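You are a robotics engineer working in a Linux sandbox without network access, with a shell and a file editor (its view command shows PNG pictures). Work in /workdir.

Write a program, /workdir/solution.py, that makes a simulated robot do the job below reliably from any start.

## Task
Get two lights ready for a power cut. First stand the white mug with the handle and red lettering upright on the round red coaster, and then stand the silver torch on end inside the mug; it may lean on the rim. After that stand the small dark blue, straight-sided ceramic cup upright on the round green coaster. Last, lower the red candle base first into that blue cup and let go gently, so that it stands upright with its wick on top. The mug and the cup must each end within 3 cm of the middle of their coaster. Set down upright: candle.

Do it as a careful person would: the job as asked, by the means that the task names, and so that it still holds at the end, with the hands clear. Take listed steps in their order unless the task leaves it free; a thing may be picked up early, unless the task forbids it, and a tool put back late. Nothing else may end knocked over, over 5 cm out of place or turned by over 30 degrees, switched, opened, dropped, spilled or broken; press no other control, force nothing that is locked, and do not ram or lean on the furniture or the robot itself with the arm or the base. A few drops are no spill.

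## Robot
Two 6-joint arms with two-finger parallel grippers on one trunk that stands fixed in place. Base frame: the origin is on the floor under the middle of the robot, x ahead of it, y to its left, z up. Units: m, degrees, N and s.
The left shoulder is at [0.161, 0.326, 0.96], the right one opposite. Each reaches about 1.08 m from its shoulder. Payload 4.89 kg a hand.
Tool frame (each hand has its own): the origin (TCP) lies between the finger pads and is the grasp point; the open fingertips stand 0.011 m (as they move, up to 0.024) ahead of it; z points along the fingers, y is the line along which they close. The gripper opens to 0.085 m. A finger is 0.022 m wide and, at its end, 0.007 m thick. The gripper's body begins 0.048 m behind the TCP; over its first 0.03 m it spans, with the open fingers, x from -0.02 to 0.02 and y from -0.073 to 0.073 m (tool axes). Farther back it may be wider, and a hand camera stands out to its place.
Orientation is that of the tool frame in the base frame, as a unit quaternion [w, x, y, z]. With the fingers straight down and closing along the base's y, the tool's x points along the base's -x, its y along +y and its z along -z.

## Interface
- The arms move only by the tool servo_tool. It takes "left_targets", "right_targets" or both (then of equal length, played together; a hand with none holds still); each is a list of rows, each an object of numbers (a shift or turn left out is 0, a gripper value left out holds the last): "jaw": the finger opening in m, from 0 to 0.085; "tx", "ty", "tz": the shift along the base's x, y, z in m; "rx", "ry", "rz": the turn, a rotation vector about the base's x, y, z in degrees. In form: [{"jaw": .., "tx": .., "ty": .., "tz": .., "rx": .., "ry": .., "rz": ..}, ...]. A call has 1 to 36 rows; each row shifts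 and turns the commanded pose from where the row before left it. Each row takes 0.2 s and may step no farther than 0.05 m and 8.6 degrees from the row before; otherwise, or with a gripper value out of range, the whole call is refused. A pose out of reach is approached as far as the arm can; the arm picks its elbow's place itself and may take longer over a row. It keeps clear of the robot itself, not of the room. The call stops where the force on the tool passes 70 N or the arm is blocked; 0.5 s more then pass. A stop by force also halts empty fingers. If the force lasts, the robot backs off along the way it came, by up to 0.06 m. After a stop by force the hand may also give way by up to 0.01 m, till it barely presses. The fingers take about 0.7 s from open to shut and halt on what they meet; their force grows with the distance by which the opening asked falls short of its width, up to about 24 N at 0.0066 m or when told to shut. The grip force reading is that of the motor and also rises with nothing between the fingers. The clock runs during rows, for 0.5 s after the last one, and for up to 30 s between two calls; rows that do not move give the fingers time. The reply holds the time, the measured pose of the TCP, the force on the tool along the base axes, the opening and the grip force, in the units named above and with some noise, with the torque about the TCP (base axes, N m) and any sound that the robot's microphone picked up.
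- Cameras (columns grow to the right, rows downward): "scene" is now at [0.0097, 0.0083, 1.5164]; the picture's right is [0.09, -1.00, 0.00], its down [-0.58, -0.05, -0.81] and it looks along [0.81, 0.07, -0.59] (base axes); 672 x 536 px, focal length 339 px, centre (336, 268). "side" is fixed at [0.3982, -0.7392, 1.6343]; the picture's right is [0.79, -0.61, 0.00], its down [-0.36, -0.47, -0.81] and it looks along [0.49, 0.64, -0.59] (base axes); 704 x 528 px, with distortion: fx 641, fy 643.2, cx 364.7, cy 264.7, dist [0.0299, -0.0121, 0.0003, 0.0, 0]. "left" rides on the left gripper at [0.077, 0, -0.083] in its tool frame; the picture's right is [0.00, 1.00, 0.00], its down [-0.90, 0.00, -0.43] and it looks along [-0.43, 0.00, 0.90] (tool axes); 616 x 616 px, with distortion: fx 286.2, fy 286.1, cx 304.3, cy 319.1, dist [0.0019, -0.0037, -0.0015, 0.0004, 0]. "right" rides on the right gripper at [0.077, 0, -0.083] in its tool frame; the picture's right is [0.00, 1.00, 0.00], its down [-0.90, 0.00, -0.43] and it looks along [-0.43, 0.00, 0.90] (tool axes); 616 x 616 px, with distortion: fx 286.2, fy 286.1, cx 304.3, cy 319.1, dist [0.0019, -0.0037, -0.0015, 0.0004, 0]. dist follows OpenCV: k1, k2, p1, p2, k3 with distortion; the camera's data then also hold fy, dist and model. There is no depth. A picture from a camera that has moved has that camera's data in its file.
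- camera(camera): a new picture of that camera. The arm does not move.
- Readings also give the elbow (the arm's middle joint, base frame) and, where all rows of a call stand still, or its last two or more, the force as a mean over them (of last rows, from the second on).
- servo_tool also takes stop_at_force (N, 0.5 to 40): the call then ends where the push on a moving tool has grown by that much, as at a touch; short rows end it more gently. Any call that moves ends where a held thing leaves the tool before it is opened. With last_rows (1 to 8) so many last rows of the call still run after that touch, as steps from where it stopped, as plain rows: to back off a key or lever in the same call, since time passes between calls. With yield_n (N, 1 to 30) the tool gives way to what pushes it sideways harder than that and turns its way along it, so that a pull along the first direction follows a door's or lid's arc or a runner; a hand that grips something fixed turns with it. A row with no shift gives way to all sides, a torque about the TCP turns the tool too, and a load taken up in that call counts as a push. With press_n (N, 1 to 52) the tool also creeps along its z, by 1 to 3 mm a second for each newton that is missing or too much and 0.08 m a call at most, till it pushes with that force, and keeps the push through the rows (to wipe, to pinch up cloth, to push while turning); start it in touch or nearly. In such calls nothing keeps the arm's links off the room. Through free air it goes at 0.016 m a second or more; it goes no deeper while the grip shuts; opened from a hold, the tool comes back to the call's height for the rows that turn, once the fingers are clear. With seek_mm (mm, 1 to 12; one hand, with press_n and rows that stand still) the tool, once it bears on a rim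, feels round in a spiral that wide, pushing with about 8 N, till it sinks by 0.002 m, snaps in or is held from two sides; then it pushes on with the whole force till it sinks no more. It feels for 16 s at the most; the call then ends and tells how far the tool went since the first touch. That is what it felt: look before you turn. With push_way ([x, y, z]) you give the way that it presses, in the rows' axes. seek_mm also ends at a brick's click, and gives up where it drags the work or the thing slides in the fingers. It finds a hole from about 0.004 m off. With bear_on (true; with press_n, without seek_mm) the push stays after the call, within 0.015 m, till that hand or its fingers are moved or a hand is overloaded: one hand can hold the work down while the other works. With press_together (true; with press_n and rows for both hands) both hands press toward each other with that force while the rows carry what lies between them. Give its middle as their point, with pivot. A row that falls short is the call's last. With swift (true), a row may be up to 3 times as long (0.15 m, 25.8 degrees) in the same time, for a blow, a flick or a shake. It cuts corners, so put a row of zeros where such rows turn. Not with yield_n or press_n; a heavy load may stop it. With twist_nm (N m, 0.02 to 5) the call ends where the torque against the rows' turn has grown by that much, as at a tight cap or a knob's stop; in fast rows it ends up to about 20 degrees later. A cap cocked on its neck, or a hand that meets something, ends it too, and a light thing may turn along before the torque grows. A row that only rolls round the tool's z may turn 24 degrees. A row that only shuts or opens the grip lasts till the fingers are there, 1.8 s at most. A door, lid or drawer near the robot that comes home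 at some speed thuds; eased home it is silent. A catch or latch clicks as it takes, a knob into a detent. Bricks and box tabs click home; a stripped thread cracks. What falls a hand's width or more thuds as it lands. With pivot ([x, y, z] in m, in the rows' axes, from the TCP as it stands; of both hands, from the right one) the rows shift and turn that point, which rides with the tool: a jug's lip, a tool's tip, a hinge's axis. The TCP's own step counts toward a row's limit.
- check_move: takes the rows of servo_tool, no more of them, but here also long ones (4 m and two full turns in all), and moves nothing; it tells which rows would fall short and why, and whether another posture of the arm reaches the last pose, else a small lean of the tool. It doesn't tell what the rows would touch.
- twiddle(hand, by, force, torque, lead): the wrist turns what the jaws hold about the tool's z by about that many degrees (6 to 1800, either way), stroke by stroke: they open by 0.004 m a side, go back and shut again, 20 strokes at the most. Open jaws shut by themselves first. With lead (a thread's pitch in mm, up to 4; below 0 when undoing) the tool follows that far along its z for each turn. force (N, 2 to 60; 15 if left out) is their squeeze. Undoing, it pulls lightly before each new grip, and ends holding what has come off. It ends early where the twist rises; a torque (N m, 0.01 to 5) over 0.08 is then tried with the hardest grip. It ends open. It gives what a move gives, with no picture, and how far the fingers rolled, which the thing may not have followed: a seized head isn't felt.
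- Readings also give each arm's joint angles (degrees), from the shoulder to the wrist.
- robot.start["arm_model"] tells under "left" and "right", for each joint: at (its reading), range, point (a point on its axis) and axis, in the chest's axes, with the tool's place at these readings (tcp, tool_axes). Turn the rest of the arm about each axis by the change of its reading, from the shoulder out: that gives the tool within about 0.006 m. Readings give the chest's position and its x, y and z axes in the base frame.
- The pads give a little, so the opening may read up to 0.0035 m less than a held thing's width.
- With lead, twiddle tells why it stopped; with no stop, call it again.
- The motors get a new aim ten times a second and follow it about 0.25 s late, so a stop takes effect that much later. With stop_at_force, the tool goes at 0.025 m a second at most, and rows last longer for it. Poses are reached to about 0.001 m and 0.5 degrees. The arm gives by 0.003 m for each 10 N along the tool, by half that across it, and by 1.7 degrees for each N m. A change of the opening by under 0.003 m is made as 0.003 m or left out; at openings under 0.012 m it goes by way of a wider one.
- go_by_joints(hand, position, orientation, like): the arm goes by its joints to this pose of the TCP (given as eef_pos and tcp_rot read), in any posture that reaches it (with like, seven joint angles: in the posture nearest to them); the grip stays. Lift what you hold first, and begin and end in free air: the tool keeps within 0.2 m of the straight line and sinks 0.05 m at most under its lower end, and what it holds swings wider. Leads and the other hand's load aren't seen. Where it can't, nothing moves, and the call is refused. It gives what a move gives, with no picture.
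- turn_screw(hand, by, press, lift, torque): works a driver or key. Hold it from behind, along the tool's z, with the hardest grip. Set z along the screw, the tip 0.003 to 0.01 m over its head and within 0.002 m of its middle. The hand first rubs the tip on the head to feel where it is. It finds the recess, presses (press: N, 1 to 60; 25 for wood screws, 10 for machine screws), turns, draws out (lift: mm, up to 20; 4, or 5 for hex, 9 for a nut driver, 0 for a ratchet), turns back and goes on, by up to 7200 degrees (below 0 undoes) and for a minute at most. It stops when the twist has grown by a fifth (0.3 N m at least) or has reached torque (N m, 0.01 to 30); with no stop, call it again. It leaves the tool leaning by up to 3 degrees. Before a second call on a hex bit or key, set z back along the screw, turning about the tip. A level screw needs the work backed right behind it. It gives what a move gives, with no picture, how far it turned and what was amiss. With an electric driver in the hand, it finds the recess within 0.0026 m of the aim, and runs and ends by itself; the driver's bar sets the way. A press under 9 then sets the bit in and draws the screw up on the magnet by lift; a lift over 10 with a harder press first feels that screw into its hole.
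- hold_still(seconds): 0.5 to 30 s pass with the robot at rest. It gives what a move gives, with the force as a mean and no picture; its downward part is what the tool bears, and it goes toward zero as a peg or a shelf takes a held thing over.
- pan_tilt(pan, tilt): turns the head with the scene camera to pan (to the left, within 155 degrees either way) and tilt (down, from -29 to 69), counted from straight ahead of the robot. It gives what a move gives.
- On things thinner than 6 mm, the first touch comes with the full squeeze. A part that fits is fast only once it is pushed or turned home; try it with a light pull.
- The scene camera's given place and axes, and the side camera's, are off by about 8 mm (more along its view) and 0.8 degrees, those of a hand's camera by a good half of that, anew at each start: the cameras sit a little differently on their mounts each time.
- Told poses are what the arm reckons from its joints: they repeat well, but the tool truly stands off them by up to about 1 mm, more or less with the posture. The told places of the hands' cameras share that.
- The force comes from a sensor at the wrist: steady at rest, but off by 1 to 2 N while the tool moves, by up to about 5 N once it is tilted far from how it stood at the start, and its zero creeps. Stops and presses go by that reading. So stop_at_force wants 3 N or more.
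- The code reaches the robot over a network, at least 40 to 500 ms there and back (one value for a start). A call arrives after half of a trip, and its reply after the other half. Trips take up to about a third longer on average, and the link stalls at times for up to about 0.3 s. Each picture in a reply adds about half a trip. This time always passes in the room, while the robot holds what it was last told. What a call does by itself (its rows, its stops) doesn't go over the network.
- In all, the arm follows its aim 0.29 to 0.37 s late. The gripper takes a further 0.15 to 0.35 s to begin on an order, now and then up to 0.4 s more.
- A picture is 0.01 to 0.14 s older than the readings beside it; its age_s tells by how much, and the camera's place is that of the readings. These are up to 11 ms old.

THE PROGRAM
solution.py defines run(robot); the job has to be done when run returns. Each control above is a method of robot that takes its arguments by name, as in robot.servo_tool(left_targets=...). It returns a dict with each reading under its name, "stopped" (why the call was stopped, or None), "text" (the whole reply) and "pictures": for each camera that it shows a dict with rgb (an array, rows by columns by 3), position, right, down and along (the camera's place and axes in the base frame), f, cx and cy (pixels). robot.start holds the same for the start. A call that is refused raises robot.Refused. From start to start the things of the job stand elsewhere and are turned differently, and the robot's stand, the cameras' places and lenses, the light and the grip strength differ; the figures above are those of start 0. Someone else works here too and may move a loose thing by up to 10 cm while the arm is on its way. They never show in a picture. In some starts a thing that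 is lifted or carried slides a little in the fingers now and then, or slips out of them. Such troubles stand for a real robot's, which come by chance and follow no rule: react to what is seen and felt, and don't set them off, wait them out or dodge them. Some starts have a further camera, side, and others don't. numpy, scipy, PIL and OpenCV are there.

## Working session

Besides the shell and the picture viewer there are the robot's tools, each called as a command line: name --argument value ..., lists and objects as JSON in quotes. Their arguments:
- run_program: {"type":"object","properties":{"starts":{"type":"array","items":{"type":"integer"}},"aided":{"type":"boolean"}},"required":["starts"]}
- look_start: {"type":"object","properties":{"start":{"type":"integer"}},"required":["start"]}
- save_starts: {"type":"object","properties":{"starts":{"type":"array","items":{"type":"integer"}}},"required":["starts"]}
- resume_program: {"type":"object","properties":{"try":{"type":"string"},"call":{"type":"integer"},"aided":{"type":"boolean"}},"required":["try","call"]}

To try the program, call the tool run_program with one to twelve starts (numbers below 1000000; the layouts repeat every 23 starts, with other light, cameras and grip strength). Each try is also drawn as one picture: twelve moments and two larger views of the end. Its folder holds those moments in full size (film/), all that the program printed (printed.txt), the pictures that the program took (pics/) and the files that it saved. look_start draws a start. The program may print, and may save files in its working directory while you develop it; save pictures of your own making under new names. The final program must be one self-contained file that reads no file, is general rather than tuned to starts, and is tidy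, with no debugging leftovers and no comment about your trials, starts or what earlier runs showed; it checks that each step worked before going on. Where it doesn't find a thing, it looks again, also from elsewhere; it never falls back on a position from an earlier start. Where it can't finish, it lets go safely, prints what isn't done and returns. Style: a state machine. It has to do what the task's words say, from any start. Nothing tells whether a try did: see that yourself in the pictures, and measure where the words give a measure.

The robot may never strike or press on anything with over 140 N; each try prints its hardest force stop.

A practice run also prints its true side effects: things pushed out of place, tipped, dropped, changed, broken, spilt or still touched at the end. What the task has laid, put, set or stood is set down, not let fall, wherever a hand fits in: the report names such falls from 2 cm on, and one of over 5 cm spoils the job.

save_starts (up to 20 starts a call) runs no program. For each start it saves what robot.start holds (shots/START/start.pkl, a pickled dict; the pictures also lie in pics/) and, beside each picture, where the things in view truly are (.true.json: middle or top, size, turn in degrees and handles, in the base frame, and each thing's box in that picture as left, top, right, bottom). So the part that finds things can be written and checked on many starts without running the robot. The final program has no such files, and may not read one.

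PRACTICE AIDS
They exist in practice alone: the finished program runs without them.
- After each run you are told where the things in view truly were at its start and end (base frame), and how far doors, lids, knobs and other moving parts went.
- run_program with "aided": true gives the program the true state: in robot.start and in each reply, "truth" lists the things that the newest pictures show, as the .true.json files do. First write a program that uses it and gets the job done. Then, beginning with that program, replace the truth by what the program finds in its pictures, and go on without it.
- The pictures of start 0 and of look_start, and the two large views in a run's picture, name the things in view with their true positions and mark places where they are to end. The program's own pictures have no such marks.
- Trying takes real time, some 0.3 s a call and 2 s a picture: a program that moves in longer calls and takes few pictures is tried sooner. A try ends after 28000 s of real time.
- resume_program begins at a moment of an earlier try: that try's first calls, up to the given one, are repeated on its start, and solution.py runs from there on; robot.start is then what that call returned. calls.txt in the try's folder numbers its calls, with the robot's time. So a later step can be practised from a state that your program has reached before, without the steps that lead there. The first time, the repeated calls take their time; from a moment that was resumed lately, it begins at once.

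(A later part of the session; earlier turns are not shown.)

```bash
cd /workdir; cat parts/p1_geometry.py parts/p2_world.py
```

```text
"""Get two lights ready: mug on the red coaster, torch in the mug, cup on the green coaster, candle in the cup.

A state machine (class Job) takes the first step that does not hold yet, looks, plans a grasp and a
set-down for either arm, carries it out under force guards and looks again to see that it worked.
Lengths are metres, angles radians; a pose is a 4 x 4 matrix in the base frame.
"""
import copy
import itertools
from dataclasses import dataclass, replace

import cv2
import numpy as np
from scipy import ndimage
from scipy.optimize import least_squares
from scipy.sparse.csgraph import dijkstra
from scipy.spatial.transform import Rotation

X, Y, UP = np.eye(3)
DEG = np.pi / 180


# ---------------------------------------------------------------- geometry

def norm(v):
    return np.linalg.norm(v, axis=-1)


def unit(v):
    return v / np.maximum(norm(v), 1e-12)[..., None]


def dot(a, b):
    return (a * b).sum(-1)


def level(angle):
    """Level unit vectors with these headings."""
    return np.stack([np.cos(angle), np.sin(angle), np.zeros_like(angle, dtype=float)], -1)


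def heading(v):
    return np.arctan2(v[..., 1], v[..., 0])


def wrap(angle):
    return (angle + np.pi) % (2 * np.pi) - np.pi


def make_pose(place, x, z):
    """Poses from their origins and their x and z axes."""
    place, x, z = np.broadcast_arrays(place, x, z)
    pose = np.zeros(place.shape[:-1] + (4, 4))
    pose[..., :3, :] = np.stack([x, np.cross(z, x), z, place], -1)
    pose[..., 3, 3] = 1
    return pose


def tool_pose(place, toward, tilt, flip=1):
    """Fingers tilted from straight down toward a heading; flip 1 has the camera below, -1 on top."""
    way, tilt = level(np.asarray(toward)), np.asarray(tilt)[..., None]
    x = -(way * np.cos(tilt) + UP * np.sin(tilt)) * np.asarray(flip)[..., None]
    return make_pose(place, x, way * np.sin(tilt) - UP * np.cos(tilt))


def origin(pose):
    return pose[..., :3, 3]


def shifted(pose, by):
    pose = pose.copy()
    pose[..., :3, 3] += by
    return pose


def apply(pose, points):
    """Points (n, 3), given in the frame of each pose, in the base frame."""
    return points @ np.swapaxes(pose[..., :3, :3], -1, -2) + pose[..., None, :3, 3]


def turn_between(a, b):
    """The rotation vector, in base axes, that turns pose a to pose b."""
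    return Rotation.from_matrix(b[..., :3, :3] @ np.swapaxes(a[..., :3, :3], -1, -2)).as_rotvec()


def twisted(step):
    """The pose changes made of shifts step[..., :3] and rotation vectors step[..., 3:]."""
    pose = np.tile(np.eye(4), step.shape[:-1] + (1, 1))
    pose[..., :3, :3] = Rotation.from_rotvec(step[..., 3:]).as_matrix()
    return shifted(pose, step[..., :3])


def tipped(pose, axis, pivot):
    """The pose turned about a pivot, the shortest way, until its z lies along the axis."""
    turn = Rotation.align_vectors(axis, pose[:3, 2])[0].as_rotvec()
    return shifted(twisted(np.r_[0, 0, 0, turn]) @ shifted(pose, -pivot), pivot)


def line_between(a, b, spacing=0.008):
    """Poses on the straight way from a to b, both included."""
    shift, turn = origin(b) - origin(a), turn_between(a, b)
    share = np.linspace(0, 1, int(max(norm(shift), 0.2 * norm(turn)) / spacing) + 2)[:, None]
    poses = np.tile(a, (len(share), 1, 1))
    poses[:, :3, :3] = Rotation.from_rotvec(share * turn).as_matrix() @ a[:3, :3]
    return shifted(poses, share * shift)


def grid(*axes):
    """All combinations of the given values, one array for each."""
    return [a.ravel() for a in np.meshgrid(*axes, indexing="ij")]


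# ---------------------------------------------------------------- solids

@dataclass
class Box:
    pose: np.ndarray
    half: np.ndarray

    def distance(self, points):
        out = np.abs((points - origin(self.pose)) @ self.pose[:3, :3]) - self.half
        return norm(np.maximum(out, 0)) + np.minimum(out.max(-1), 0)


@dataclass
class Rod:
    """A solid cylinder between two points."""
    start: np.ndarray
    end: np.ndarray
    radius: float

    def distance(self, points):
        axis, rel = unit(self.end - self.start), points - (self.start + self.end) / 2
        along = rel @ axis
        side = np.sqrt(np.maximum(dot(rel, rel) - along ** 2, 0)) - self.radius
        cap = np.abs(along) - norm(self.end - self.start) / 2
        return np.hypot(np.maximum(side, 0), np.maximum(cap, 0)) + np.minimum(np.maximum(side, cap), 0)


def gaps_to(solids, balls):
    """The distance from each set of balls (..., n, 4: centre and radius) to each of the solids."""
    return np.stack([(solid.distance(balls[..., :3]) - balls[..., 3]).min(-1) for solid in solids], -1)


def place_balls(pose, balls):
    centres = apply(pose, balls[:, :3])
    return np.concatenate([centres, np.broadcast_to(balls[:, 3:], centres.shape[:-1] + (1,))], -1)


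# ---------------------------------------------------------------- the arms

OPEN = 0.085


def fingertip(jaw):
    """How far the fingertips stand ahead of the TCP at this opening."""
    return 0.024 - 0.013 * (jaw / OPEN) ** 2


def hand_balls(jaw):
    """Balls in the tool frame that cover the fingers, the gripper's body and what is mounted on it."""
    tip, half = fingertip(jaw), jaw / 2
    balls = [(0.081, 0, -0.0985, 0.022), (0.052, 0, -0.115, 0.012), (-0.044, 0, -0.092, 0.019),
             (-0.044, 0, -0.11, 0.019), (0, 0, -0.082, 0.028), (0, 0, -0.125, 0.042)]
    for s in (-1, 1):
        balls += [(x, s * (half + 0.004), tip - back, 0.006) for x in (-0.006, 0.006) for back in (0.006, 0.017)]
        balls += [(0, s * (half + 0.008), tip - 0.031, 0.012), (0, s * (half + 0.014), tip - 0.047, 0.016),
                  (0, s * (half / 2 + 0.008), tip / 2 - 0.066, 0.02), (0, s * (0.05 + half / 5), tip - 0.074, 0.016),
                  (0, s * 0.045, -0.085, 0.022)]
    return np.array(balls)


class Arm:
    """Kinematics of one six-joint arm, in its elbow-up posture, for many poses at once."""

    def __init__(self, name, start):
        model = start["arm_model"][name]
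        point, across = np.array(model["point"]), np.array(model["axis"][1])
        self.name = name
        self.base = point[0] + start["chest position"]
        self.side = -np.sign(self.base[1])
        self.upper, self.fore = (norm(np.cross(point[i + 1] - point[i], across)) for i in (2, 3))
        self.offset = abs((point[5] - point[0]) @ across)
        self.shoulder = abs((point[1] - point[0]) @ across)
        self.wrist = abs((point[6] - point[5]) @ model["axis"][5])
        self.hand = abs((model["tcp"] - point[5]) @ model["axis"][6])
        self.low, self.high = np.delete(model["range"], 2, 0).T * DEG + [[4 * DEG], [-4 * DEG]]
        self.low[2], self.low[4], self.high[4] = 10 * DEG, 15 * DEG, 165 * DEG

    def _axes(self, q):
        """The arm's outward and inward directions and those of its two wrist links."""
        out = level(self.side * q[..., 0])
        inward = self.side * np.cross(UP, out)
        pitch = (q[..., 1] + q[..., 2] - q[..., 3])[..., None]
        link = out * np.cos(pitch) - UP * np.sin(pitch)
        down = -UP * np.cos(pitch) - out * np.sin(pitch)
        return out, inward, link, down * np.sin(q[..., 4:5]) + inward * np.cos(q[..., 4:5])

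    def _joints(self, q):
        out, inward, link, z = self._axes(q)
        a, b = q[..., 1:2], q[..., 1:2] + q[..., 2:3]
        elbow = self.base + self.upper * (out * np.sin(a) + UP * np.cos(a))
        wrist1 = elbow + self.fore * (out * np.sin(b) + UP * np.cos(b))
        wrist2 = wrist1 + self.offset * inward
        return elbow, wrist1, wrist2, wrist2 + self.wrist * link, inward, link, z

    def pose(self, q):
        *_, wrist3, _, link, z = self._joints(q)
        roll = self.side * q[..., 5:6]
        return make_pose(wrist3 + self.hand * z, -link * np.cos(roll) - np.cross(z, link) * np.sin(roll), z)

    def solve(self, pose):
        """Joint angles for these tool poses; NaN where a pose is out of reach."""
        x, z = pose[..., :3, 0], pose[..., :3, 2]
        wrist3 = origin(pose) - self.hand * z - self.base
        with np.errstate(invalid="ignore", divide="ignore"):
            yaw = heading(wrist3) - self.side * np.arcsin(self.offset / norm(wrist3[..., :2]))
            out = level(yaw)
            q5 = np.arccos(np.clip(self.side * dot(z, np.cross(UP, out)), -1, 1))
            pitch = np.arctan2(-dot(z, out), -z[..., 2])
            link = out * np.cos(pitch)[..., None] - UP * np.sin(pitch)[..., None]
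            wrist1 = wrist3 - self.wrist * link
            r, h = dot(wrist1, out), wrist1[..., 2]
            q3 = np.arccos((r * r + h * h - self.upper ** 2 - self.fore ** 2) / (2 * self.upper * self.fore))
            q2 = np.arctan2(r, h) - np.arctan2(self.fore * np.sin(q3), self.upper + self.fore * np.cos(q3))
            q6 = self.side * np.arctan2(-dot(x, np.cross(z, link)), -dot(x, link))
            q = np.stack([self.side * wrap(yaw), q2, q3, q2 + q3 - pitch, q5, q6], -1)
            return np.where(((q >= self.low) & (q <= self.high)).all(-1, keepdims=True), q, np.nan)

    def links(self, q):
        """Start, end and radius of each link behind the gripper, from the shoulder out."""
        elbow, wrist1, wrist2, wrist3, inward, link, z = self._joints(q)
        aside = self.shoulder * inward
        return [(self.base + aside, elbow + aside, 0.066), (elbow + aside, elbow, 0.066), (elbow, wrist1, 0.047),
                (wrist1 - 0.015 * inward, wrist2, 0.047), (wrist2 - 0.025 * link, wrist3, 0.045),
                (wrist3 - 0.03 * z, wrist3 + 0.09 * z, 0.043)]

    def link_balls(self, q):
        balls = []
        for (start, end, radius), count in zip(self.links(q), (7, 3, 10, 5, 4, 4)):
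            balls += [np.concatenate([start + share * (end - start), np.full(end.shape[:-1] + (1,), radius)], -1)
                      for share in np.linspace(0, 1, count)]
        return np.stack(balls, -2)

    def own_gap(self, q, balls):
        """The least distance of balls at the hand from the arm's own upper arm and forearm."""
        gap = np.inf
        for start, end, radius in self.links(q)[:3]:
            run, rel = (end - start)[..., None, :], balls[..., :3] - start[..., None, :]
            share = np.clip(dot(rel, run) / dot(run, run), 0, 1)
            gap = np.minimum(gap, (norm(rel - share[..., None] * run) - balls[..., 3]).min(-1) - radius)
        return gap

    def strain(self, q):
        """A cost that grows as the arm nears its full stretch, a straight wrist or a joint's end."""
        near = np.maximum(0, 1 - np.minimum(q - self.low, self.high - q) / (25 * DEG))
        return (near ** 2).sum(-1)


# ---------------------------------------------------------------- the things of the job

@dataclass(frozen=True, eq=False)
class Shape:
    """A round thing: its radius at several heights over its foot, and its wall and floor if it is hollow."""
    name: str
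    colour: str
    heights: tuple
    radii: tuple
    wall: float = 0.0
    floor: float = 0.0

    @property
    def height(self):
        return self.heights[-1]

    @property
    def radius(self):
        return max(self.radii)

    def radius_at(self, height):
        return np.interp(height, self.heights, self.radii)

    def balls(self, size=0.008, spacing=0.025):
        """Balls in the thing's own frame that line its surface."""
        size = min(size, self.height / 2)
        height, angle = grid(np.linspace(size, self.height - size, int(self.height / spacing) + 2),
                             np.linspace(0, 2 * np.pi, int(2 * np.pi * self.radius / spacing) + 1, endpoint=False))
        centres = level(angle) * (self.radius_at(height) - size)[:, None] + UP * height[:, None]
        if self is MUG:
            centres = np.vstack([centres, HANDLE])
        return np.c_[centres, np.full(len(centres), size)]


MUG = Shape("white mug", "white", (0, 0.02, 0.098), (0.036, 0.0393, 0.041), wall=0.003, floor=0.006)
TORCH = Shape("torch", "silver", (0, 0.106, 0.125, 0.164), (0.0135, 0.014, 0.022, 0.022))
CUP = Shape("blue cup", "blue", (0, 0.045), (0.0385, 0.042), wall=0.004, floor=0.004)
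CANDLE = Shape("candle", "red", (0, 0.09), (0.0255, 0.0255))
RED_COASTER = Shape("red coaster", "red", (0, 0.006), (0.046, 0.046), floor=0.006)
GREEN_COASTER = Shape("green coaster", "green", (0, 0.006), (0.046, 0.046), floor=0.006)
SPOT = Shape("free spot", "", (0, 0), (0.04, 0.04))
COASTERS = (RED_COASTER, GREEN_COASTER)
SHAPES = (CUP, CANDLE, GREEN_COASTER, RED_COASTER, MUG, TORCH)
STEPS = ((MUG, RED_COASTER), (TORCH, MUG), (CUP, GREEN_COASTER), (CANDLE, CUP))
HANDLE = np.array([(0.052, 0, 0.022), (0.066, 0, 0.027), (0.073, 0, 0.04), (0.073, 0, 0.055), (0.072, 0, 0.069),
                   (0.065, 0, 0.079), (0.052, 0, 0.082)])


@dataclass(eq=False)
class Thing:
    """A shape at a pose: the origin is the middle of its foot, z its axis, x the way to a handle."""
    shape: Shape
    pose: np.ndarray

    @property
    def foot(self):
        return origin(self.pose)

    @property
    def axis(self):
        return self.pose[:3, 2]

    @property
    def middle(self):
        return self.foot + self.axis * self.shape.height / 2

    @property
    def lean(self):
        return np.arccos(np.clip(self.axis[2], -1, 1))

    @property
    def lies(self):
        return abs(self.axis[2]) < np.cos(50 * DEG)

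    @property
    def low_end(self):
        return self.foot + self.axis * self.shape.height * (self.axis[2] < 0)

    def balls(self):
        return place_balls(self.pose, self.shape.balls())

    def handle(self):
        if self.shape is not MUG:
            return []
        return [Box(shifted(self.pose, self.pose[:3, :3] @ (0.06, 0, 0.052)), np.array([0.02, 0.006, 0.036]))]

    def body(self):
        wick = 0.008 * (self.shape is CANDLE)
        return Rod(self.foot, self.foot + self.axis * (self.shape.height + wick), self.shape.radius)

    def solids(self):
        return [self.body()] + self.handle()


# ---------------------------------------------------------------- the kitchen

WORKTOP = 0.911
TRAY = ((0.165, 0.33), (-0.285, -0.055), (0, 0.039))
TRAY_FRONT = np.array([(0.218, -0.165, 0.039)])
FREE_TOP = ((0.0, 0.62), (-0.93, 0.0))
FURNITURE = {
    "worktop": ((0, 0.7), (-3, 0), (-0.9, 0)),
    "drip tray": TRAY,
    "fridge": ((-0.085, 0.7), (-0.01, 1.3), (-0.9, 1.3)),
    "wall": ((0.61, 0.9), (-3, 0), (0, 1.3)),
    "tilted window": ((0.52, 0.7), (-1.5, -0.25), (0.35, 1.3)),
    "machine": ((0.315, 0.6), (-0.295, -0.045), (0, 0.38)),
    "machine's panel": ((0.287, 0.4), (-0.285, -0.05), (0.2, 0.34)),
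    "machine's knobs": ((0.267, 0.3), (-0.27, -0.15), (0.225, 0.28)),
    "spout": ((0.25, 0.33), (-0.21, -0.13), (0.158, 0.21)),
    "steam wand": ((0.228, 0.3), (-0.345, -0.322), (0.1, 0.2)),
    "steam pipe": ((0.24, 0.33), (-0.335, -0.28), (0.18, 0.22)),
    "glasses": ((0.41, 0.62), (-0.415, -0.33), (0, 0.15)),
    "front glass": ((0.44, 0.62), (-0.49, -0.41), (0, 0.085)),
    "beakers": ((0.515, 0.62), (-0.62, -0.46), (0, 0.16)),
    "stacked cups": ((0.515, 0.62), (-0.74, -0.645), (0, 0.205)),
< truncated lines 375-411 >
... > 0]


# ---------------------------------------------------------------- routes

MARGIN = 0.02


def crowding(gap):
    """A cost that grows as a clearance shrinks, and is infinite where there is none."""
    return np.where(gap > 0.002, 0.5 * np.maximum(0, 1 - gap / 0.03) ** 2 + 2 * np.maximum(0, 1 - gap / 0.009) ** 2, np.inf)


class Space:
    """Where one arm can go among the given solids, with its fingers at an opening and maybe a load."""

    def __init__(self, arm, solids, jaw, load=None):
        self.arm, self.solids = arm, solids
        self.hand = hand_balls(jaw) if load is None else np.vstack([hand_balls(jaw), load])

    def gaps(self, q):
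        """The clearance of each posture from each solid and from the arm itself; -1 if it is out of reach."""
        gaps = np.full(q.shape[:-1] + (len(self.solids) + 1,), -1.0)
        valid = ~np.isnan(q[..., 0])
        hand = place_balls(self.arm.pose(q[valid]), self.hand)
        balls = np.concatenate([self.arm.link_balls(q[valid]), hand], -2)
        gaps[valid] = np.c_[gaps_to(self.solids, balls), self.arm.own_gap(q[valid], hand)]
        return gaps

    def cost(self, *stages):
        """How awkward it is to pass through these poses; infinite if one is out of reach or touches something."""
        q = self.arm.solve(np.array(stages))
        q[:, np.isnan(q).any((0, -1))] = np.nan
        strain = self.arm.strain(q).max(0) + 0.2 * np.cos(q[0, ..., 4]) ** 2
        return np.nan_to_num(strain) + crowding(self.gaps(q).min((0, -1)))

    def gaps_along(self, poses):
        """The clearances at each pose of a path; -1 throughout if the joints cannot follow it."""
        q = self.arm.solve(poses)
        if np.isnan(q).any() or np.abs(np.diff(q, axis=0)).max() > 20 * DEG:
            q[:] = np.nan
        return self.gaps(q)

    def route(self, start, goal, keep_level=False):
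        """Corner poses of a short, clear way from start to goal, or None. Margins shrink near a tight end."""
        ends = np.array([start, goal])
        end_gaps = self.gaps(self.arm.solve(ends))
        if end_gaps.min() <= -1:
            return None

        def needed(poses):
            away = norm(origin(poses)[:, None] - origin(ends))[..., None]
            return np.minimum(MARGIN, (end_gaps - 0.002 + 0.2 * away).min(1))

        def passable(a, b):
            poses = line_between(a, b, 0.012)
            return (self.gaps_along(poses) >= needed(poses)).all()

        if passable(start, goal):
            return [goal]
        for spread in (0.05, 0.12):
            nodes = self._waypoints(ends, spread, keep_level)
            nodes = nodes[(self.gaps(self.arm.solve(nodes)) >= needed(nodes)).all(-1)]
            corners = self._search(np.concatenate([ends, nodes]), passable)
            if corners is not None:
                return corners
        return None

    def _waypoints(self, ends, spread, keep_level, count=260):
        """Poses to try a way through: over and behind both ends, and scattered between them."""
        random = np.random.default_rng(0)
        near = [shifted(end, UP * rise - unit(end[:3, 2] * (1, 1, 0)) * back) for end in ends
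                for rise in (0, 0.02, 0.05, 0.1, 0.17) for back in (0, 0.06, 0.14) if rise or back]
        q, share = self.arm.solve(ends), random.uniform(0, 1, (count, 1))
        poses = self.arm.pose(q[0] + share * (q[1] - q[0]))
        turns = random.normal(0, 2 * spread, (count, 3))
        if keep_level:
            poses[:, :3, :3] = ends[0, :3, :3]
            turns = UP * (turns + share * turn_between(*ends))
        poses[:, :3, :3] = Rotation.from_rotvec(turns).as_matrix() @ poses[:, :3, :3]
        scatter = random.normal(0, spread, (count, 3))
        scatter[:, 2] = np.abs(scatter[:, 2])
        return np.concatenate([near, shifted(poses, scatter)])

    def _search(self, nodes, passable, patience=250):
        """The shortest way from node 0 to node 1; a leg is tested only when such a way uses it."""
        q, place = self.arm.solve(nodes), origin(nodes)
        length = norm(place[:, None] - place) + 0.1 * norm(q[:, None] - q)
        cost = length + 0.02 + 0.3 * length ** 2
        tested = set()
        for _ in range(patience):
            _, before = dijkstra(cost, indices=1, return_predecessors=True)
            way = [0]
            while way[-1] > 1 or way == [0]:
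                way.append(before[way[-1]])
            if way[-1] != 1:
                return None
            for a, b in zip(way, way[1:]):
                if (a, b) not in tested and not passable(nodes[a], nodes[b]):
                    cost[a, b] = cost[b, a] = np.inf
                    break
                tested.add((a, b))
            else:
                return list(nodes[way[1:]])
        return None


# ---------------------------------------------------------------- grasps and set-downs

HEADINGS = np.arange(0, 360, 10) * DEG
STANDOFF = 0.1
DRAG_COST = 1.8


@dataclass(eq=False)
class Grip:
    """A way to hold a shape: the tool's pose in the shape's frame, and the openings before and while holding."""
    pose: np.ndarray
    approach_jaw: float
    widths: tuple
    cost: float


def rim_grips(shape):
    """One finger inside the wall and one outside, with the part of the pads under the rim centred on the wall."""
    for tilt, side, flip in itertools.product(np.array([0, 15, 30, 40, 48, 55, 62]) * DEG, (-1, 1), (1, -1)):
        depth = np.interp(tilt, (30 * DEG, 62 * DEG), (0.028, 0.018))
        behind = min(depth * np.tan(tilt), 0.0375 * np.sin(tilt))
        ahead = min(depth / max(np.tan(tilt), 1e-6), 0.022 * np.cos(tilt))
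        corner = np.array([(behind - ahead) / 2, side * (shape.radius - 0.003), shape.height - depth])
        pose = tool_pose(corner, 0.0, tilt, flip)
        pose = shifted(pose, -0.024 * pose[:3, 2] - 0.011 * flip * pose[:3, 0])
        yield Grip(pose, 0.03, (0.0015, 0.024), 0.5 * (flip < 0) + (max(tilt - 25 * DEG, 0) / (35 * DEG)) ** 2)


def body_grips(thing, height, tilts, best_tilt, extra_cost=0.0):
    """Both fingers outside, at a height on the axis; a lying thing is taken a little above its axis."""
    shape = thing.shape
    width, above = 2 * shape.radius_at(height), (0.028 - shape.radius) * thing.lies
    end = end_down(shape, height)
    for tilt, flip in itertools.product(tilts, (1, -1)):
        pose = end @ tool_pose(np.array([-above, 0, max(height, shape.height - height)]), 0.0, tilt * DEG, flip)
        yield Grip(pose, min(width + 0.035, OPEN), (width - 0.01, width + 0.012),
                   extra_cost + 0.5 * (flip < 0) + 0.5 * ((tilt - best_tilt) / 30) ** 2)


def handle_grips():
    """The fingertips round the upright bar of the mug's handle."""
    for aside, tilt in itertools.product(range(-60, 61, 12), (35, 48, 60, 72)):
        pose = backed(tool_pose(HANDLE[2:4].mean(0), (180 + aside) * DEG, tilt * DEG), 0.008)
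        yield Grip(pose, 0.036, (0.005, 0.024), DRAG_COST + 0.3 * (aside / 60) ** 2 + 0.2 * ((tilt - 58) / 25) ** 2)


def grips_for(thing):
    if thing.shape.wall:
        return list(rim_grips(thing.shape))
    if thing.shape is TORCH:
        tilts = (32, 40, 48, 56, 64, 72, 80)
        return [*body_grips(thing, 0.138, tilts, 52), *body_grips(thing, 0.045, tilts, 52, extra_cost=0.8)]
    return list(body_grips(thing, 0.068, (0, 15, 30, 40, 48, 55, 62, 70), 50 if thing.lies else 20))


def end_down(shape, held_at):
    """The pose of a shape that stands on the end farther from the fingers; only the torch may go head down."""
    if shape is TORCH and held_at < shape.height / 2:
        return make_pose(UP * shape.height, X, -UP)
    return np.eye(4)


def spun(pose, angles):
    """A pose turned about its own z by each of the angles."""
    return pose @ make_pose(np.zeros(3), level(np.asarray(angles)), UP)


def backed(pose, distance):
    return shifted(pose, -distance * pose[..., :3, 2])


def seat(support):
    """Where the foot of a thing belongs on a coaster, in the mug or in the cup."""
    return support.foot + support.axis * support.shape.floor


def hover_height(support):
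    return 0.025 + support.shape.height - support.shape.floor


def rest_poses(shape, load, support, leans=(0,)):
    """Poses, for each heading and lean, in which a held thing can be left; on the bare worktop the torch lies."""
    unload = np.linalg.inv(load)
    frames = spun(make_pose(seat(support), X, UP), HEADINGS)
    if shape is TORCH and support.shape is SPOT:
        up = unit(unload[:3, 2] * (-1, -1, 0))
        return frames @ np.linalg.inv(make_pose(UP * shape.height / 2 - up * shape.radius, UP, up))
    stand = end_down(shape, unload[2, 3])
    turns = twisted(np.outer(leans, np.r_[0, 0, 0, (stand @ unload)[:3, 1]]))
    return np.concatenate(frames @ shifted(turns @ shifted(stand, -0.025 * UP), 0.025 * UP)[:, None])


@dataclass(eq=False)
class Plan:
    """Which arm takes which thing how, and where it leaves it; pick and put are poses of the tool."""
    cost: float
    arm: Arm
    grip: Grip
    thing: Thing
    support: Thing
    pick: np.ndarray
    put: np.ndarray
    drag: bool = False

    def pick_for(self, thing):
        """The pick, moved along with the thing as it is now seen; a turn about its axis matters only at the handle."""
        grip = np.linalg.inv(self.thing.pose) @ self.pick
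        before, now = (pose[:3] @ (0, 0, grip[2, 3], 1) for pose in (self.thing.pose, thing.pose))
        return (thing.pose if self.drag else shifted(tipped(self.thing.pose, thing.axis, before), now - before)) @ grip


class Planner:
    """Chooses how to take one thing and how to set it down, among the furniture and the other things."""

    def __init__(self, kitchen, things, shape):
        self.kitchen, self.shape, self.thing = kitchen, shape, things[shape]
        self.others = [thing for thing in things.values() if thing.shape is not shape]
        self.solids = kitchen.solids() + [solid for thing in self.others for solid in thing.solids()]

    def way_out(self, pick):
        """Poses that bring the held thing clear: level from under the spout, or else straight up."""
        foot = self.thing.low_end
        if self.kitchen.on_tray(foot):
            lifted = shifted(pick, 0.005 * UP)
            return [lifted, shifted(lifted, self.kitchen.inward * (TRAY[0][0] - 0.035 - self.kitchen.local(foot)[0]))]
        rims = [hover_height(other) for other in self.others if norm(other.foot - foot) < other.shape.radius]
        return [shifted(pick, max([0.03] + rims) * UP)]

    def pick_space(self, arm, grip, drag=False):
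        """The hand has to stay clear of the part of the mug that it does not take."""
        return Space(arm, self.solids + ([self.thing.body()] if drag else self.thing.handle()), grip.approach_jaw)

    def best_pick(self, arm, grip):
        spins = [heading(-UP @ self.thing.pose[:3, :3])] if self.thing.lies else HEADINGS
        picks = spun(self.thing.pose, spins) @ grip.pose
        cost = self.pick_space(arm, grip).cost(picks, backed(picks, STANDOFF / 2), backed(picks, STANDOFF))
        cost[np.isnan(arm.solve(self.way_out(picks)[-1])[:, 0])] = np.inf
        return cost.min(), picks[cost.argmin()]

    def puts(self, arm, grip, load, support, leans=(0,)):
        """The costs and tool poses of all ways to leave the load (the thing's pose in the tool frame) on a support."""
        rests = rest_poses(self.shape, load, support, leans)
        puts, rise = rests @ np.linalg.inv(load), hover_height(support) * UP
        cost = Space(arm, self.solids, grip.approach_jaw).cost(puts, shifted(puts, rise), backed(puts, STANDOFF))
        beside = self.kitchen.solids(("worktop",)) + [
            solid for other in self.others if other.shape not in COASTERS + (support.shape,) for solid in other.solids()]
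        cost += np.repeat(2 * np.abs(leans), len(HEADINGS))
        return cost + crowding(gaps_to(beside, place_balls(rests, self.shape.balls())).min(-1)), puts

    def free_spots(self):
        """Places on the worktop with room for the thing, the nearest first."""
        spots, room = self.kitchen.spots(0.06), self.shape.height / 2 + 0.03
        inside = self.kitchen.local(spots)[:, :2] - np.array(FREE_TOP)[:, 0]
        balls = np.c_[spots + 0.003 * UP, np.full(len(spots), room)][:, None]
        spots = spots[(gaps_to(self.solids[1:], balls).min(-1) > 0) & (inside.min(-1) > room)]
        return [Thing(SPOT, make_pose(spot, X, UP)) for spot in spots[np.argsort(norm(spots - self.thing.foot))]]

    def plans(self, arms, support):
        """Ways to bring the thing to the support, the easiest first; or else to a spot from where that is possible."""
        takers, givers, plans = [], [], []
        for arm, grip in itertools.product(arms, grips_for(self.thing)):
            cost, pick = self.best_pick(arm, grip)
            load = np.linalg.inv(pick) @ self.thing.pose
            costs, puts = self.puts(arm, grip, load, support)
            plans.append(Plan(grip.cost + cost + costs.min(), arm, grip, self.thing, support, pick, puts[costs.argmin()]))
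            takers += [(plans[-1], load, grip.cost + cost)] * bool(np.isfinite(cost))
            givers += [(plans[-1], load, grip.cost + costs.min())] * bool(np.isfinite(costs.min()))
        if takers and givers and not any(np.isfinite(plan.cost) for plan in plans):
            plans = [plan for spot in self.free_spots()[:12] for plan in self._by_way_of(spot, takers, givers)]
        plans += self._drags(arms)
        return sorted((plan for plan in plans if np.isfinite(plan.cost)), key=lambda plan: plan.cost)

    def _drags(self, arms):
        """Ways to draw the mug by its handle to the front of the drip tray, where its rim is easier to take."""
        spot = Thing(SPOT, make_pose(apply(self.kitchen.frame, TRAY_FRONT)[0], X, UP))
        shift = (spot.foot - self.thing.foot) * (1, 1, 0)
        if self.shape is MUG and self.kitchen.on_tray(self.thing.foot) and norm(shift) > 0.015:
            for arm, grip in itertools.product(arms, handle_grips()):
                pick = self.thing.pose @ grip.pose
                way = np.array([backed(pick, back) for back in (0, STANDOFF / 2, STANDOFF)])[:, None]
                cost = (self.pick_space(arm, grip, drag=True).cost(*way)
                        + Space(arm, self.solids, grip.approach_jaw).cost(*shifted(way, shift)))[0] / 2
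                yield Plan(grip.cost + cost, arm, grip, self.thing, spot, pick, shifted(pick, shift), drag=True)

    def _by_way_of(self, spot, takers, givers):
        onward = np.min([cost + self.puts(plan.arm, plan.grip, load, spot)[0] for plan, load, cost in givers], 0)
        for plan, load, cost in takers:
            costs, puts = self.puts(plan.arm, plan.grip, load, spot)
            costs += cost + (onward if self.shape is TORCH else onward.min())
            yield replace(plan, cost=costs.min(), support=spot, put=puts[costs.argmin()])
```

```bash
cd /workdir; sed -n 112,160p parts/p2_world.py; cat parts/p3_rig.py parts/p4a_view.py parts/p4b_kitchen.py
```

```text
    "spout": ((0.25, 0.33), (-0.21, -0.13), (0.158, 0.21)),
    "steam wand": ((0.228, 0.3), (-0.345, -0.322), (0.1, 0.2)),
    "steam pipe": ((0.24, 0.33), (-0.335, -0.28), (0.18, 0.22)),
    "glasses": ((0.41, 0.62), (-0.415, -0.33), (0, 0.15)),
    "front glass": ((0.44, 0.62), (-0.49, -0.41), (0, 0.085)),
    "beakers": ((0.515, 0.62), (-0.62, -0.46), (0, 0.16)),
    "stacked cups": ((0.515, 0.62), (-0.74, -0.645), (0, 0.205)),
    "tap": ((0.25, 0.62), (-1.3, -1.07), (0, 0.55)),
    "dishes": ((0.1, 0.62), (-1.8, -1.15), (0, 0.14)),
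    "island": ((-2.3, -1.35), (-2.6, -0.3), (-0.9, 0.35)),
}


class Kitchen:
    """The furniture, as boxes in the frame of the worktop's corner at the fridge: x in, y left, z up."""

    def __init__(self, frame):
        self.frame = frame
        self.inward = frame[:3, 0]
        self.boxes = {name: self.box(span) for name, span in FURNITURE.items()}

    def box(self, span):
        return Box(shifted(self.frame, self.frame[:3, :3] @ np.mean(span, 1)), np.ptp(span, axis=1) / 2)

    def local(self, points):
        return (points - origin(self.frame)) @ self.frame[:3, :3]

    def solids(self, without=()):
        return [box for name, box in self.boxes.items() if name not in without]

    def on_tray(self, points):
        spot, span = self.local(points)[..., :2], np.array(TRAY[:2])
        return ((spot > span[:, 0]) & (spot < span[:, 1])).all(-1)

    def top_at(self, points):
        return WORKTOP + TRAY[2][1] * self.on_tray(points)

    def spots(self, spacing, room=0.012):
        """Points on the worktop and the drip tray with this much room round them."""
        x, y = grid(*(np.arange(low, high, spacing) for low, high in FREE_TOP))
        points = apply(self.frame, np.c_[x, y, np.zeros(len(x))])
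        points[:, 2] = self.top_at(points)
        balls = np.c_[points + 0.03 * UP, np.full(len(x), room)][:, None]
        return points[gaps_to(self.solids(("worktop", "drip tray")), balls).min(-1) > 0]


# ---------------------------------------------------------------- routes

MARGIN = 0.02


# ---------------------------------------------------------------- driving the arms

FREE, CARRYING, CLOSE, CREEP = 0.03, 0.018, 0.005, 0.0015  # paces, in metres a row
CAMERA, SIGHT_LINE = np.array([0.077, 0, -0.083]), np.array([-0.15, 0, 0.99])  # in the tool frame, clear of the fingers


class Rig:
    """The robot's latest readings, and straight moves made of servo rows."""

    def __init__(self, robot):
        self.robot, self.readings = robot, robot.start
        self.arms = [Arm(name, robot.start) for name in ("left", "right")]

    def pose(self, arm):
        pose = np.eye(4)
        pose[:3, :3] = Rotation.from_quat(np.roll(self.readings[f"{arm.name}_tcp_rot"], -1)).as_matrix()
        return shifted(pose, self.readings[f"{arm.name}_eef_pos"])

    def jaw(self, arm):
        return self.readings[f"{arm.name}_finger_gap"]

    def joints(self, arm):
        return np.delete(self.readings[f"{arm.name}_joint angles"], 2) * DEG

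    def other(self, arm):
        return self.arms[1 - self.arms.index(arm)]

    def solids(self, arm):
        """The arm as an obstacle to the other one."""
        pose = self.pose(arm)
        rods = arm.links(self.joints(arm)) + [(origin(backed(pose, -0.025)), origin(backed(pose, 0.14)), 0.1)]
        return [Rod(start - unit(end - start) * 0.04, end + unit(end - start) * 0.04, radius + 0.01)
                for start, end, radius in rods]

    def servo(self, arm, rows, **options):
        """Play the rows; False if the call was stopped."""
        self.readings = self.robot.servo_tool(**{f"{arm.name}_targets": rows}, **options)
        return self.readings["stopped"] is None

    def set_jaw(self, arm, opening):
        if abs(opening - self.jaw(arm)) > 0.002:
            self.servo(arm, [{"jaw": float(np.clip(opening, 0, OPEN))}])

    def move(self, arm, goal, pace, guard=None):
        """Go straight to a pose, easing in and out; with a guard (N), stop at a touch. False if stopped."""
        start = self.pose(arm)
        whole = np.r_[origin(goal) - origin(start), turn_between(start, goal) / DEG]
        count = int(max(norm(whole[:3]) / pace, norm(whole[3:]) / min(8, 270 * pace))) + 3
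        weights = np.minimum(np.minimum(np.arange(count), np.arange(count)[::-1]) + 1, 3)
        rows = [dict(zip(("tx", "ty", "tz", "rx", "ry", "rz"), (whole * weight / weights.sum()).tolist()))
                for weight in weights]
        options = {"stop_at_force": guard} if guard else {}
        return all(self.servo(arm, rows[i:i + 36], **options) for i in range(0, count, 36))


# ---------------------------------------------------------------- pictures

UNSEEN = 0.3  # what a hidden piece of an outline scores; a clear edge scores about 1, and no edge 0


def pieces(lines, count):
    """Lines (n, 2, 3), each cut into so many pieces."""
    lines = np.asarray(lines, float)
    points = lines[:, :1] + np.linspace(0, 1, count + 1)[:, None] * (lines[:, 1:] - lines[:, :1])
    return np.stack([points[:, :-1], points[:, 1:]], 2).reshape(-1, 2, 3)


def place_lines(poses, lines):
    return apply(poses, lines.reshape(lines.shape[:-3] + (-1, 3))).reshape(len(poses), -1, 2, 3)


class View:
    """A picture freed of lens distortion, the pose of its camera, and how near the known things in it are."""

    def __init__(self, picture, correction=np.eye(4)):
        self.focal = np.array([picture["f"], picture.get("fy", picture["f"])])
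        self.centre = np.array([picture["cx"], picture["cy"]])
        self.size = np.array(picture["rgb"].shape[1::-1])
        self.pose = make_pose(*(np.array(picture[key], float) for key in ("position", "right", "along"))) @ correction
        self.depth = np.full(self.size[::-1], np.inf, np.float32)
        lens = np.vstack([np.c_[np.diag(self.focal), self.centre], UP])
        maps = cv2.initUndistortRectifyMap(lens, np.array(picture.get("dist", np.zeros(5)), float), None, lens,
                                           self.size.tolist(), cv2.CV_32FC1)
        rgb = cv2.remap(np.float32(picture["rgb"]) / 255, *maps, cv2.INTER_LINEAR, borderMode=cv2.BORDER_REPLICATE)
        self.tone = np.log(cv2.GaussianBlur(rgb, (0, 0), 0.8) + 0.04)
        red, blue = self.tone[..., 0] - self.tone[..., 1], self.tone[..., 2] - self.tone[..., 1]
        pale = self.tone[..., 1] - np.abs(red) - np.abs(blue)
        self.tints = {"red": (red - np.abs(blue) - 0.2) / 0.3, "green": (-np.maximum(red, blue) - 0.02) / 0.1,
                      "blue": (np.minimum(blue, 0.2 - red) - 0.14) / 0.18,
                      "white": (pale + 1.6) / 0.7, "silver": (pale + 1.9) / 0.9}
        self.tints["plain red"] = cv2.erode(self.tints["red"], np.ones((5, 5)))

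    def project(self, points):
        """The pixels and depths of points."""
        local = (points - origin(self.pose)) @ self.pose[:3, :3]
        return local[..., :2] / np.maximum(local[..., 2:], 0.005) * self.focal + self.centre, local[..., 2]

    def at(self, image, pixels):
        column, row = (np.clip(pixels[..., i] + 0.5, 0, self.size[i] - 1).astype(int) for i in (0, 1))
        return image[row, column]

    def shows(self, pixels, depth):
        inside = ((pixels > 2) & (pixels < self.size - 3)).all(-1)
        return inside & (depth > 0.03) & (depth < self.at(self.depth, pixels))

    def behind(self, blocks):
        """This view with some convex blocks (n, 8 corners, 3) standing in the way."""
        view, depths = copy.copy(self), np.full_like(self.depth, np.inf)
        pixels, depth = self.project(np.reshape(blocks, (-1, 8, 3)))
        for i in np.argsort(-depth.mean(1)):
            if depth[i].max() > 0.02:
                cv2.fillConvexPoly(depths, cv2.convexHull(np.int32(pixels[i].clip(-2e4, 2e4))), float(depth[i].mean()))
        view.depth = np.minimum(self.depth, depths)
        return view

    def flanks(self, lines, reach):
        """Pixels a reach (m) to the left and right of each line's middle, its apparent length, and if it shows."""
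        pixels, depth = self.project(lines)
        run, middle, depth = pixels[..., 1, :] - pixels[..., 0, :], pixels.mean(-2), depth.mean(-1).clip(0.02)
        aside = unit(run)[..., ::-1] * (1, -1) * np.maximum(reach * self.focal[0] / depth, 1.5)[..., None]
        return middle + aside, middle - aside, norm(run) * depth, self.shows(middle + aside, depth)

    def has(self, colour, pixels):
        """How surely these pixels have the colour, from 0 to 1."""
        return self.at(self.tints[colour], pixels).clip(0, 1)

    def edge(self, left, right):
        """How clearly an edge of any colours runs between these pixels, from 0 to 1."""
        middle, along = (left + right) / 2, (left - right)[..., ::-1] * (0.5, -0.5)
        change = [np.abs(self.at(self.tone, a) - self.at(self.tone, b)).max(-1)
                  for a, b in ((left, right), (middle + along, middle - along))]
        return np.maximum(change[0] - change[1], 0) / (change[0] + 0.2)


def refine(score, freedoms, reaches, count=160):
    """The pose change, mixed from freedoms (rows of shift and turn), that scores best in ever narrower trials."""
    random = np.random.default_rng(0)
    mean, spread = np.zeros(len(freedoms)), np.eye(len(freedoms))
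    for reach in reaches:
        trials = random.multivariate_normal(mean, spread, count)
        scores = score(twisted(trials @ freedoms), reach) - 0.004 * dot(trials, trials)
        best = trials[np.argsort(-scores)[:count // 8]]
        spread = 0.2 * spread + 0.8 * (best - mean).T @ (best - mean) / len(best)
        mean = best.mean(0)
    return twisted(mean @ freedoms)


# ---------------------------------------------------------------- seeing the robot itself

FINGER_EDGES = 0.001 * np.array([
    [(11.2, 43.64, -28), (11.2, 43.64, 7)], [(11.2, 48.96, 7), (11.2, 48.96, -28)],
    [(11.2, 44.5, 10.96), (11.2, 48, 10.96)], [(11.2, 44, -28.08), (11.2, 48.5, -28.08)],
    [(-11.17, 42.6, -26), (-11.17, 42.6, 6)], [(10.9, 15, -50), (10.9, 7.8, -50)],
    [(10.9, 7.8, -50), (10.9, 0, -52.07)], [(17.4, 32, -47), (17.4, 21.8, -59)]])
CUBE = np.stack(grid(*[(-1, 1)] * 3), -1)


def hand_blocks(jaw):
    """Blocks in the tool frame that hide about what the gripper hides from its own camera."""
    tip, half = fingertip(jaw), jaw / 2
    inner, outer = (half - 0.002, tip - 0.05), (half / 2 + 0.058, -0.057)
    parts = ([(half, tip), (half + 0.007, tip), (half + 0.007, tip - 0.039), (half, tip - 0.039)],
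             [(half + 0.008, tip - 0.022), (half + 0.02, tip - 0.04), outer, inner],
             [inner, outer, (0.07, -0.085), (0.008, -0.075)],
             [(0, -0.05), (0.016, -0.05), (0.035, -0.085), (0, -0.085)])
    return np.array([[(x, side * y, z) for x in (-0.0115, 0.0115) for y, z in part] for part in parts for side in (-1, 1)])


def robot_blocks(rig):
    blocks = []
    for arm in rig.arms:
        balls = arm.link_balls(rig.joints(arm))[:, None]
        blocks += [*(balls[..., :3] + 0.8 * balls[..., 3:] * CUBE), *apply(rig.pose(arm), hand_blocks(rig.jaw(arm)))]
    return blocks


def camera_correction(view, tool):
    """How well the open gripper's edges fit its own camera's picture, and how that camera then sits on its mount."""
    lines = apply(np.linalg.inv(view.pose) @ tool, pieces(np.concatenate([FINGER_EDGES, FINGER_EDGES * (1, -1, 1)]), 5))

    def score(changes, reach):
        left, right, _, seen = view.flanks(place_lines(view.pose @ changes, lines), reach)
        return np.where(seen, view.edge(left, right), UNSEEN).mean(-1)

    across, along = np.linspace(-0.012, 0.012, 25), np.linspace(-0.026, 0.026, 27)
    trials = twisted(np.stack(grid(across, across, along), -1) @ np.eye(3, 6))
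    freedoms = np.diag([0.0006, 0.0006, 0.0012, 0.002, 0.002, 0.002])
    fits = np.array([refine(lambda changes, reach: score(changes @ trial, reach), freedoms, [0] * 8) @ trial
                     for trial in trials[np.argsort(-score(trials, 0.0006))[:4]]])
    scores = score(fits, 0)
    return scores.max(), np.linalg.inv(fits[scores.argmax()])


# ---------------------------------------------------------------- seeing the furniture

# Edges in the kitchen's frame. Seen from the front, the paler side of a door or wall edge is on its left.
PALE_EDGES = pieces([
    [(0, -0.615, -0.04), (0, -0.01, -0.04)], [(0, -1.5, -0.04), (0, -0.79, -0.04)],
    [(0.023, -0.01, -0.12), (0.023, -0.01, -0.85)], [(0.023, -0.615, -0.85), (0.023, -0.615, -0.12)],
    [(0.023, -0.79, -0.12), (0.023, -0.79, -0.85)], [(0.625, -0.3, 0), (0.625, -1.0, 0)]], 12)
TOP_EDGES = pieces([
    [(-0.002, 0, 0), (-0.002, -0.45, 0)], [(-0.002, -0.45, 0), (-0.002, -0.9, 0)], [(0, 0, 0), (0.25, 0, 0)],
    [(0.105, -0.882, 0), (0.55, -0.882, 0)], [(0.105, -0.882, 0), (0.105, -1.2, 0)]], 12)


def kitchen_fit(views, frames, reach):
    """How well the furniture's edges show for each frame; the finer the reach, the less far edges count."""
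    total = 0
    for view, edges in itertools.product(views, [PALE_EDGES] + [TOP_EDGES] * int(reach < 0.02)):
        lines = place_lines(frames, edges)
        left, right, _, seen = view.flanks(lines, reach)
        paler = view.at(view.tone[..., 2], left) - view.at(view.tone[..., 2], right)
        clear = paler / (np.abs(paler) + 0.3) if edges is PALE_EDGES else view.edge(left, right)
        far = norm(lines[:, :, 0] - origin(view.pose)) / (150 * reach)
        total += (seen * (clear - 0.15) / (1 + far ** 2)).mean(-1)
    return total


def settle_kitchen(views, frame, spread):
    return frame @ refine(lambda changes, reach: kitchen_fit(views, frame @ changes, reach),
                          np.eye(6)[[0, 1, 5]] * spread, np.geomspace(spread, 0.002, 9))


def locate_kitchen(views):
    """How well the kitchen fits and its frame, from a search over all stands in front of the worktop."""
    away, along, height = grid(np.arange(0.35, 1.05, 0.025), np.arange(-0.2, 1.4, 0.03), WORKTOP)
    frames = spun(np.eye(4), np.arange(-75, 76, 3) * DEG)[:, None] @ make_pose(np.c_[away, along, height], X, UP)
    scores = np.concatenate([kitchen_fit(views, batch, 0.03) for batch in frames])
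    fits = np.array([settle_kitchen(views, frame, 0.025) for frame in np.concatenate(frames)[np.argsort(-scores)[:30:6]]])
    scores = kitchen_fit(views, fits, 0.012)
    return scores.max(), fits[scores.argmax()]
```

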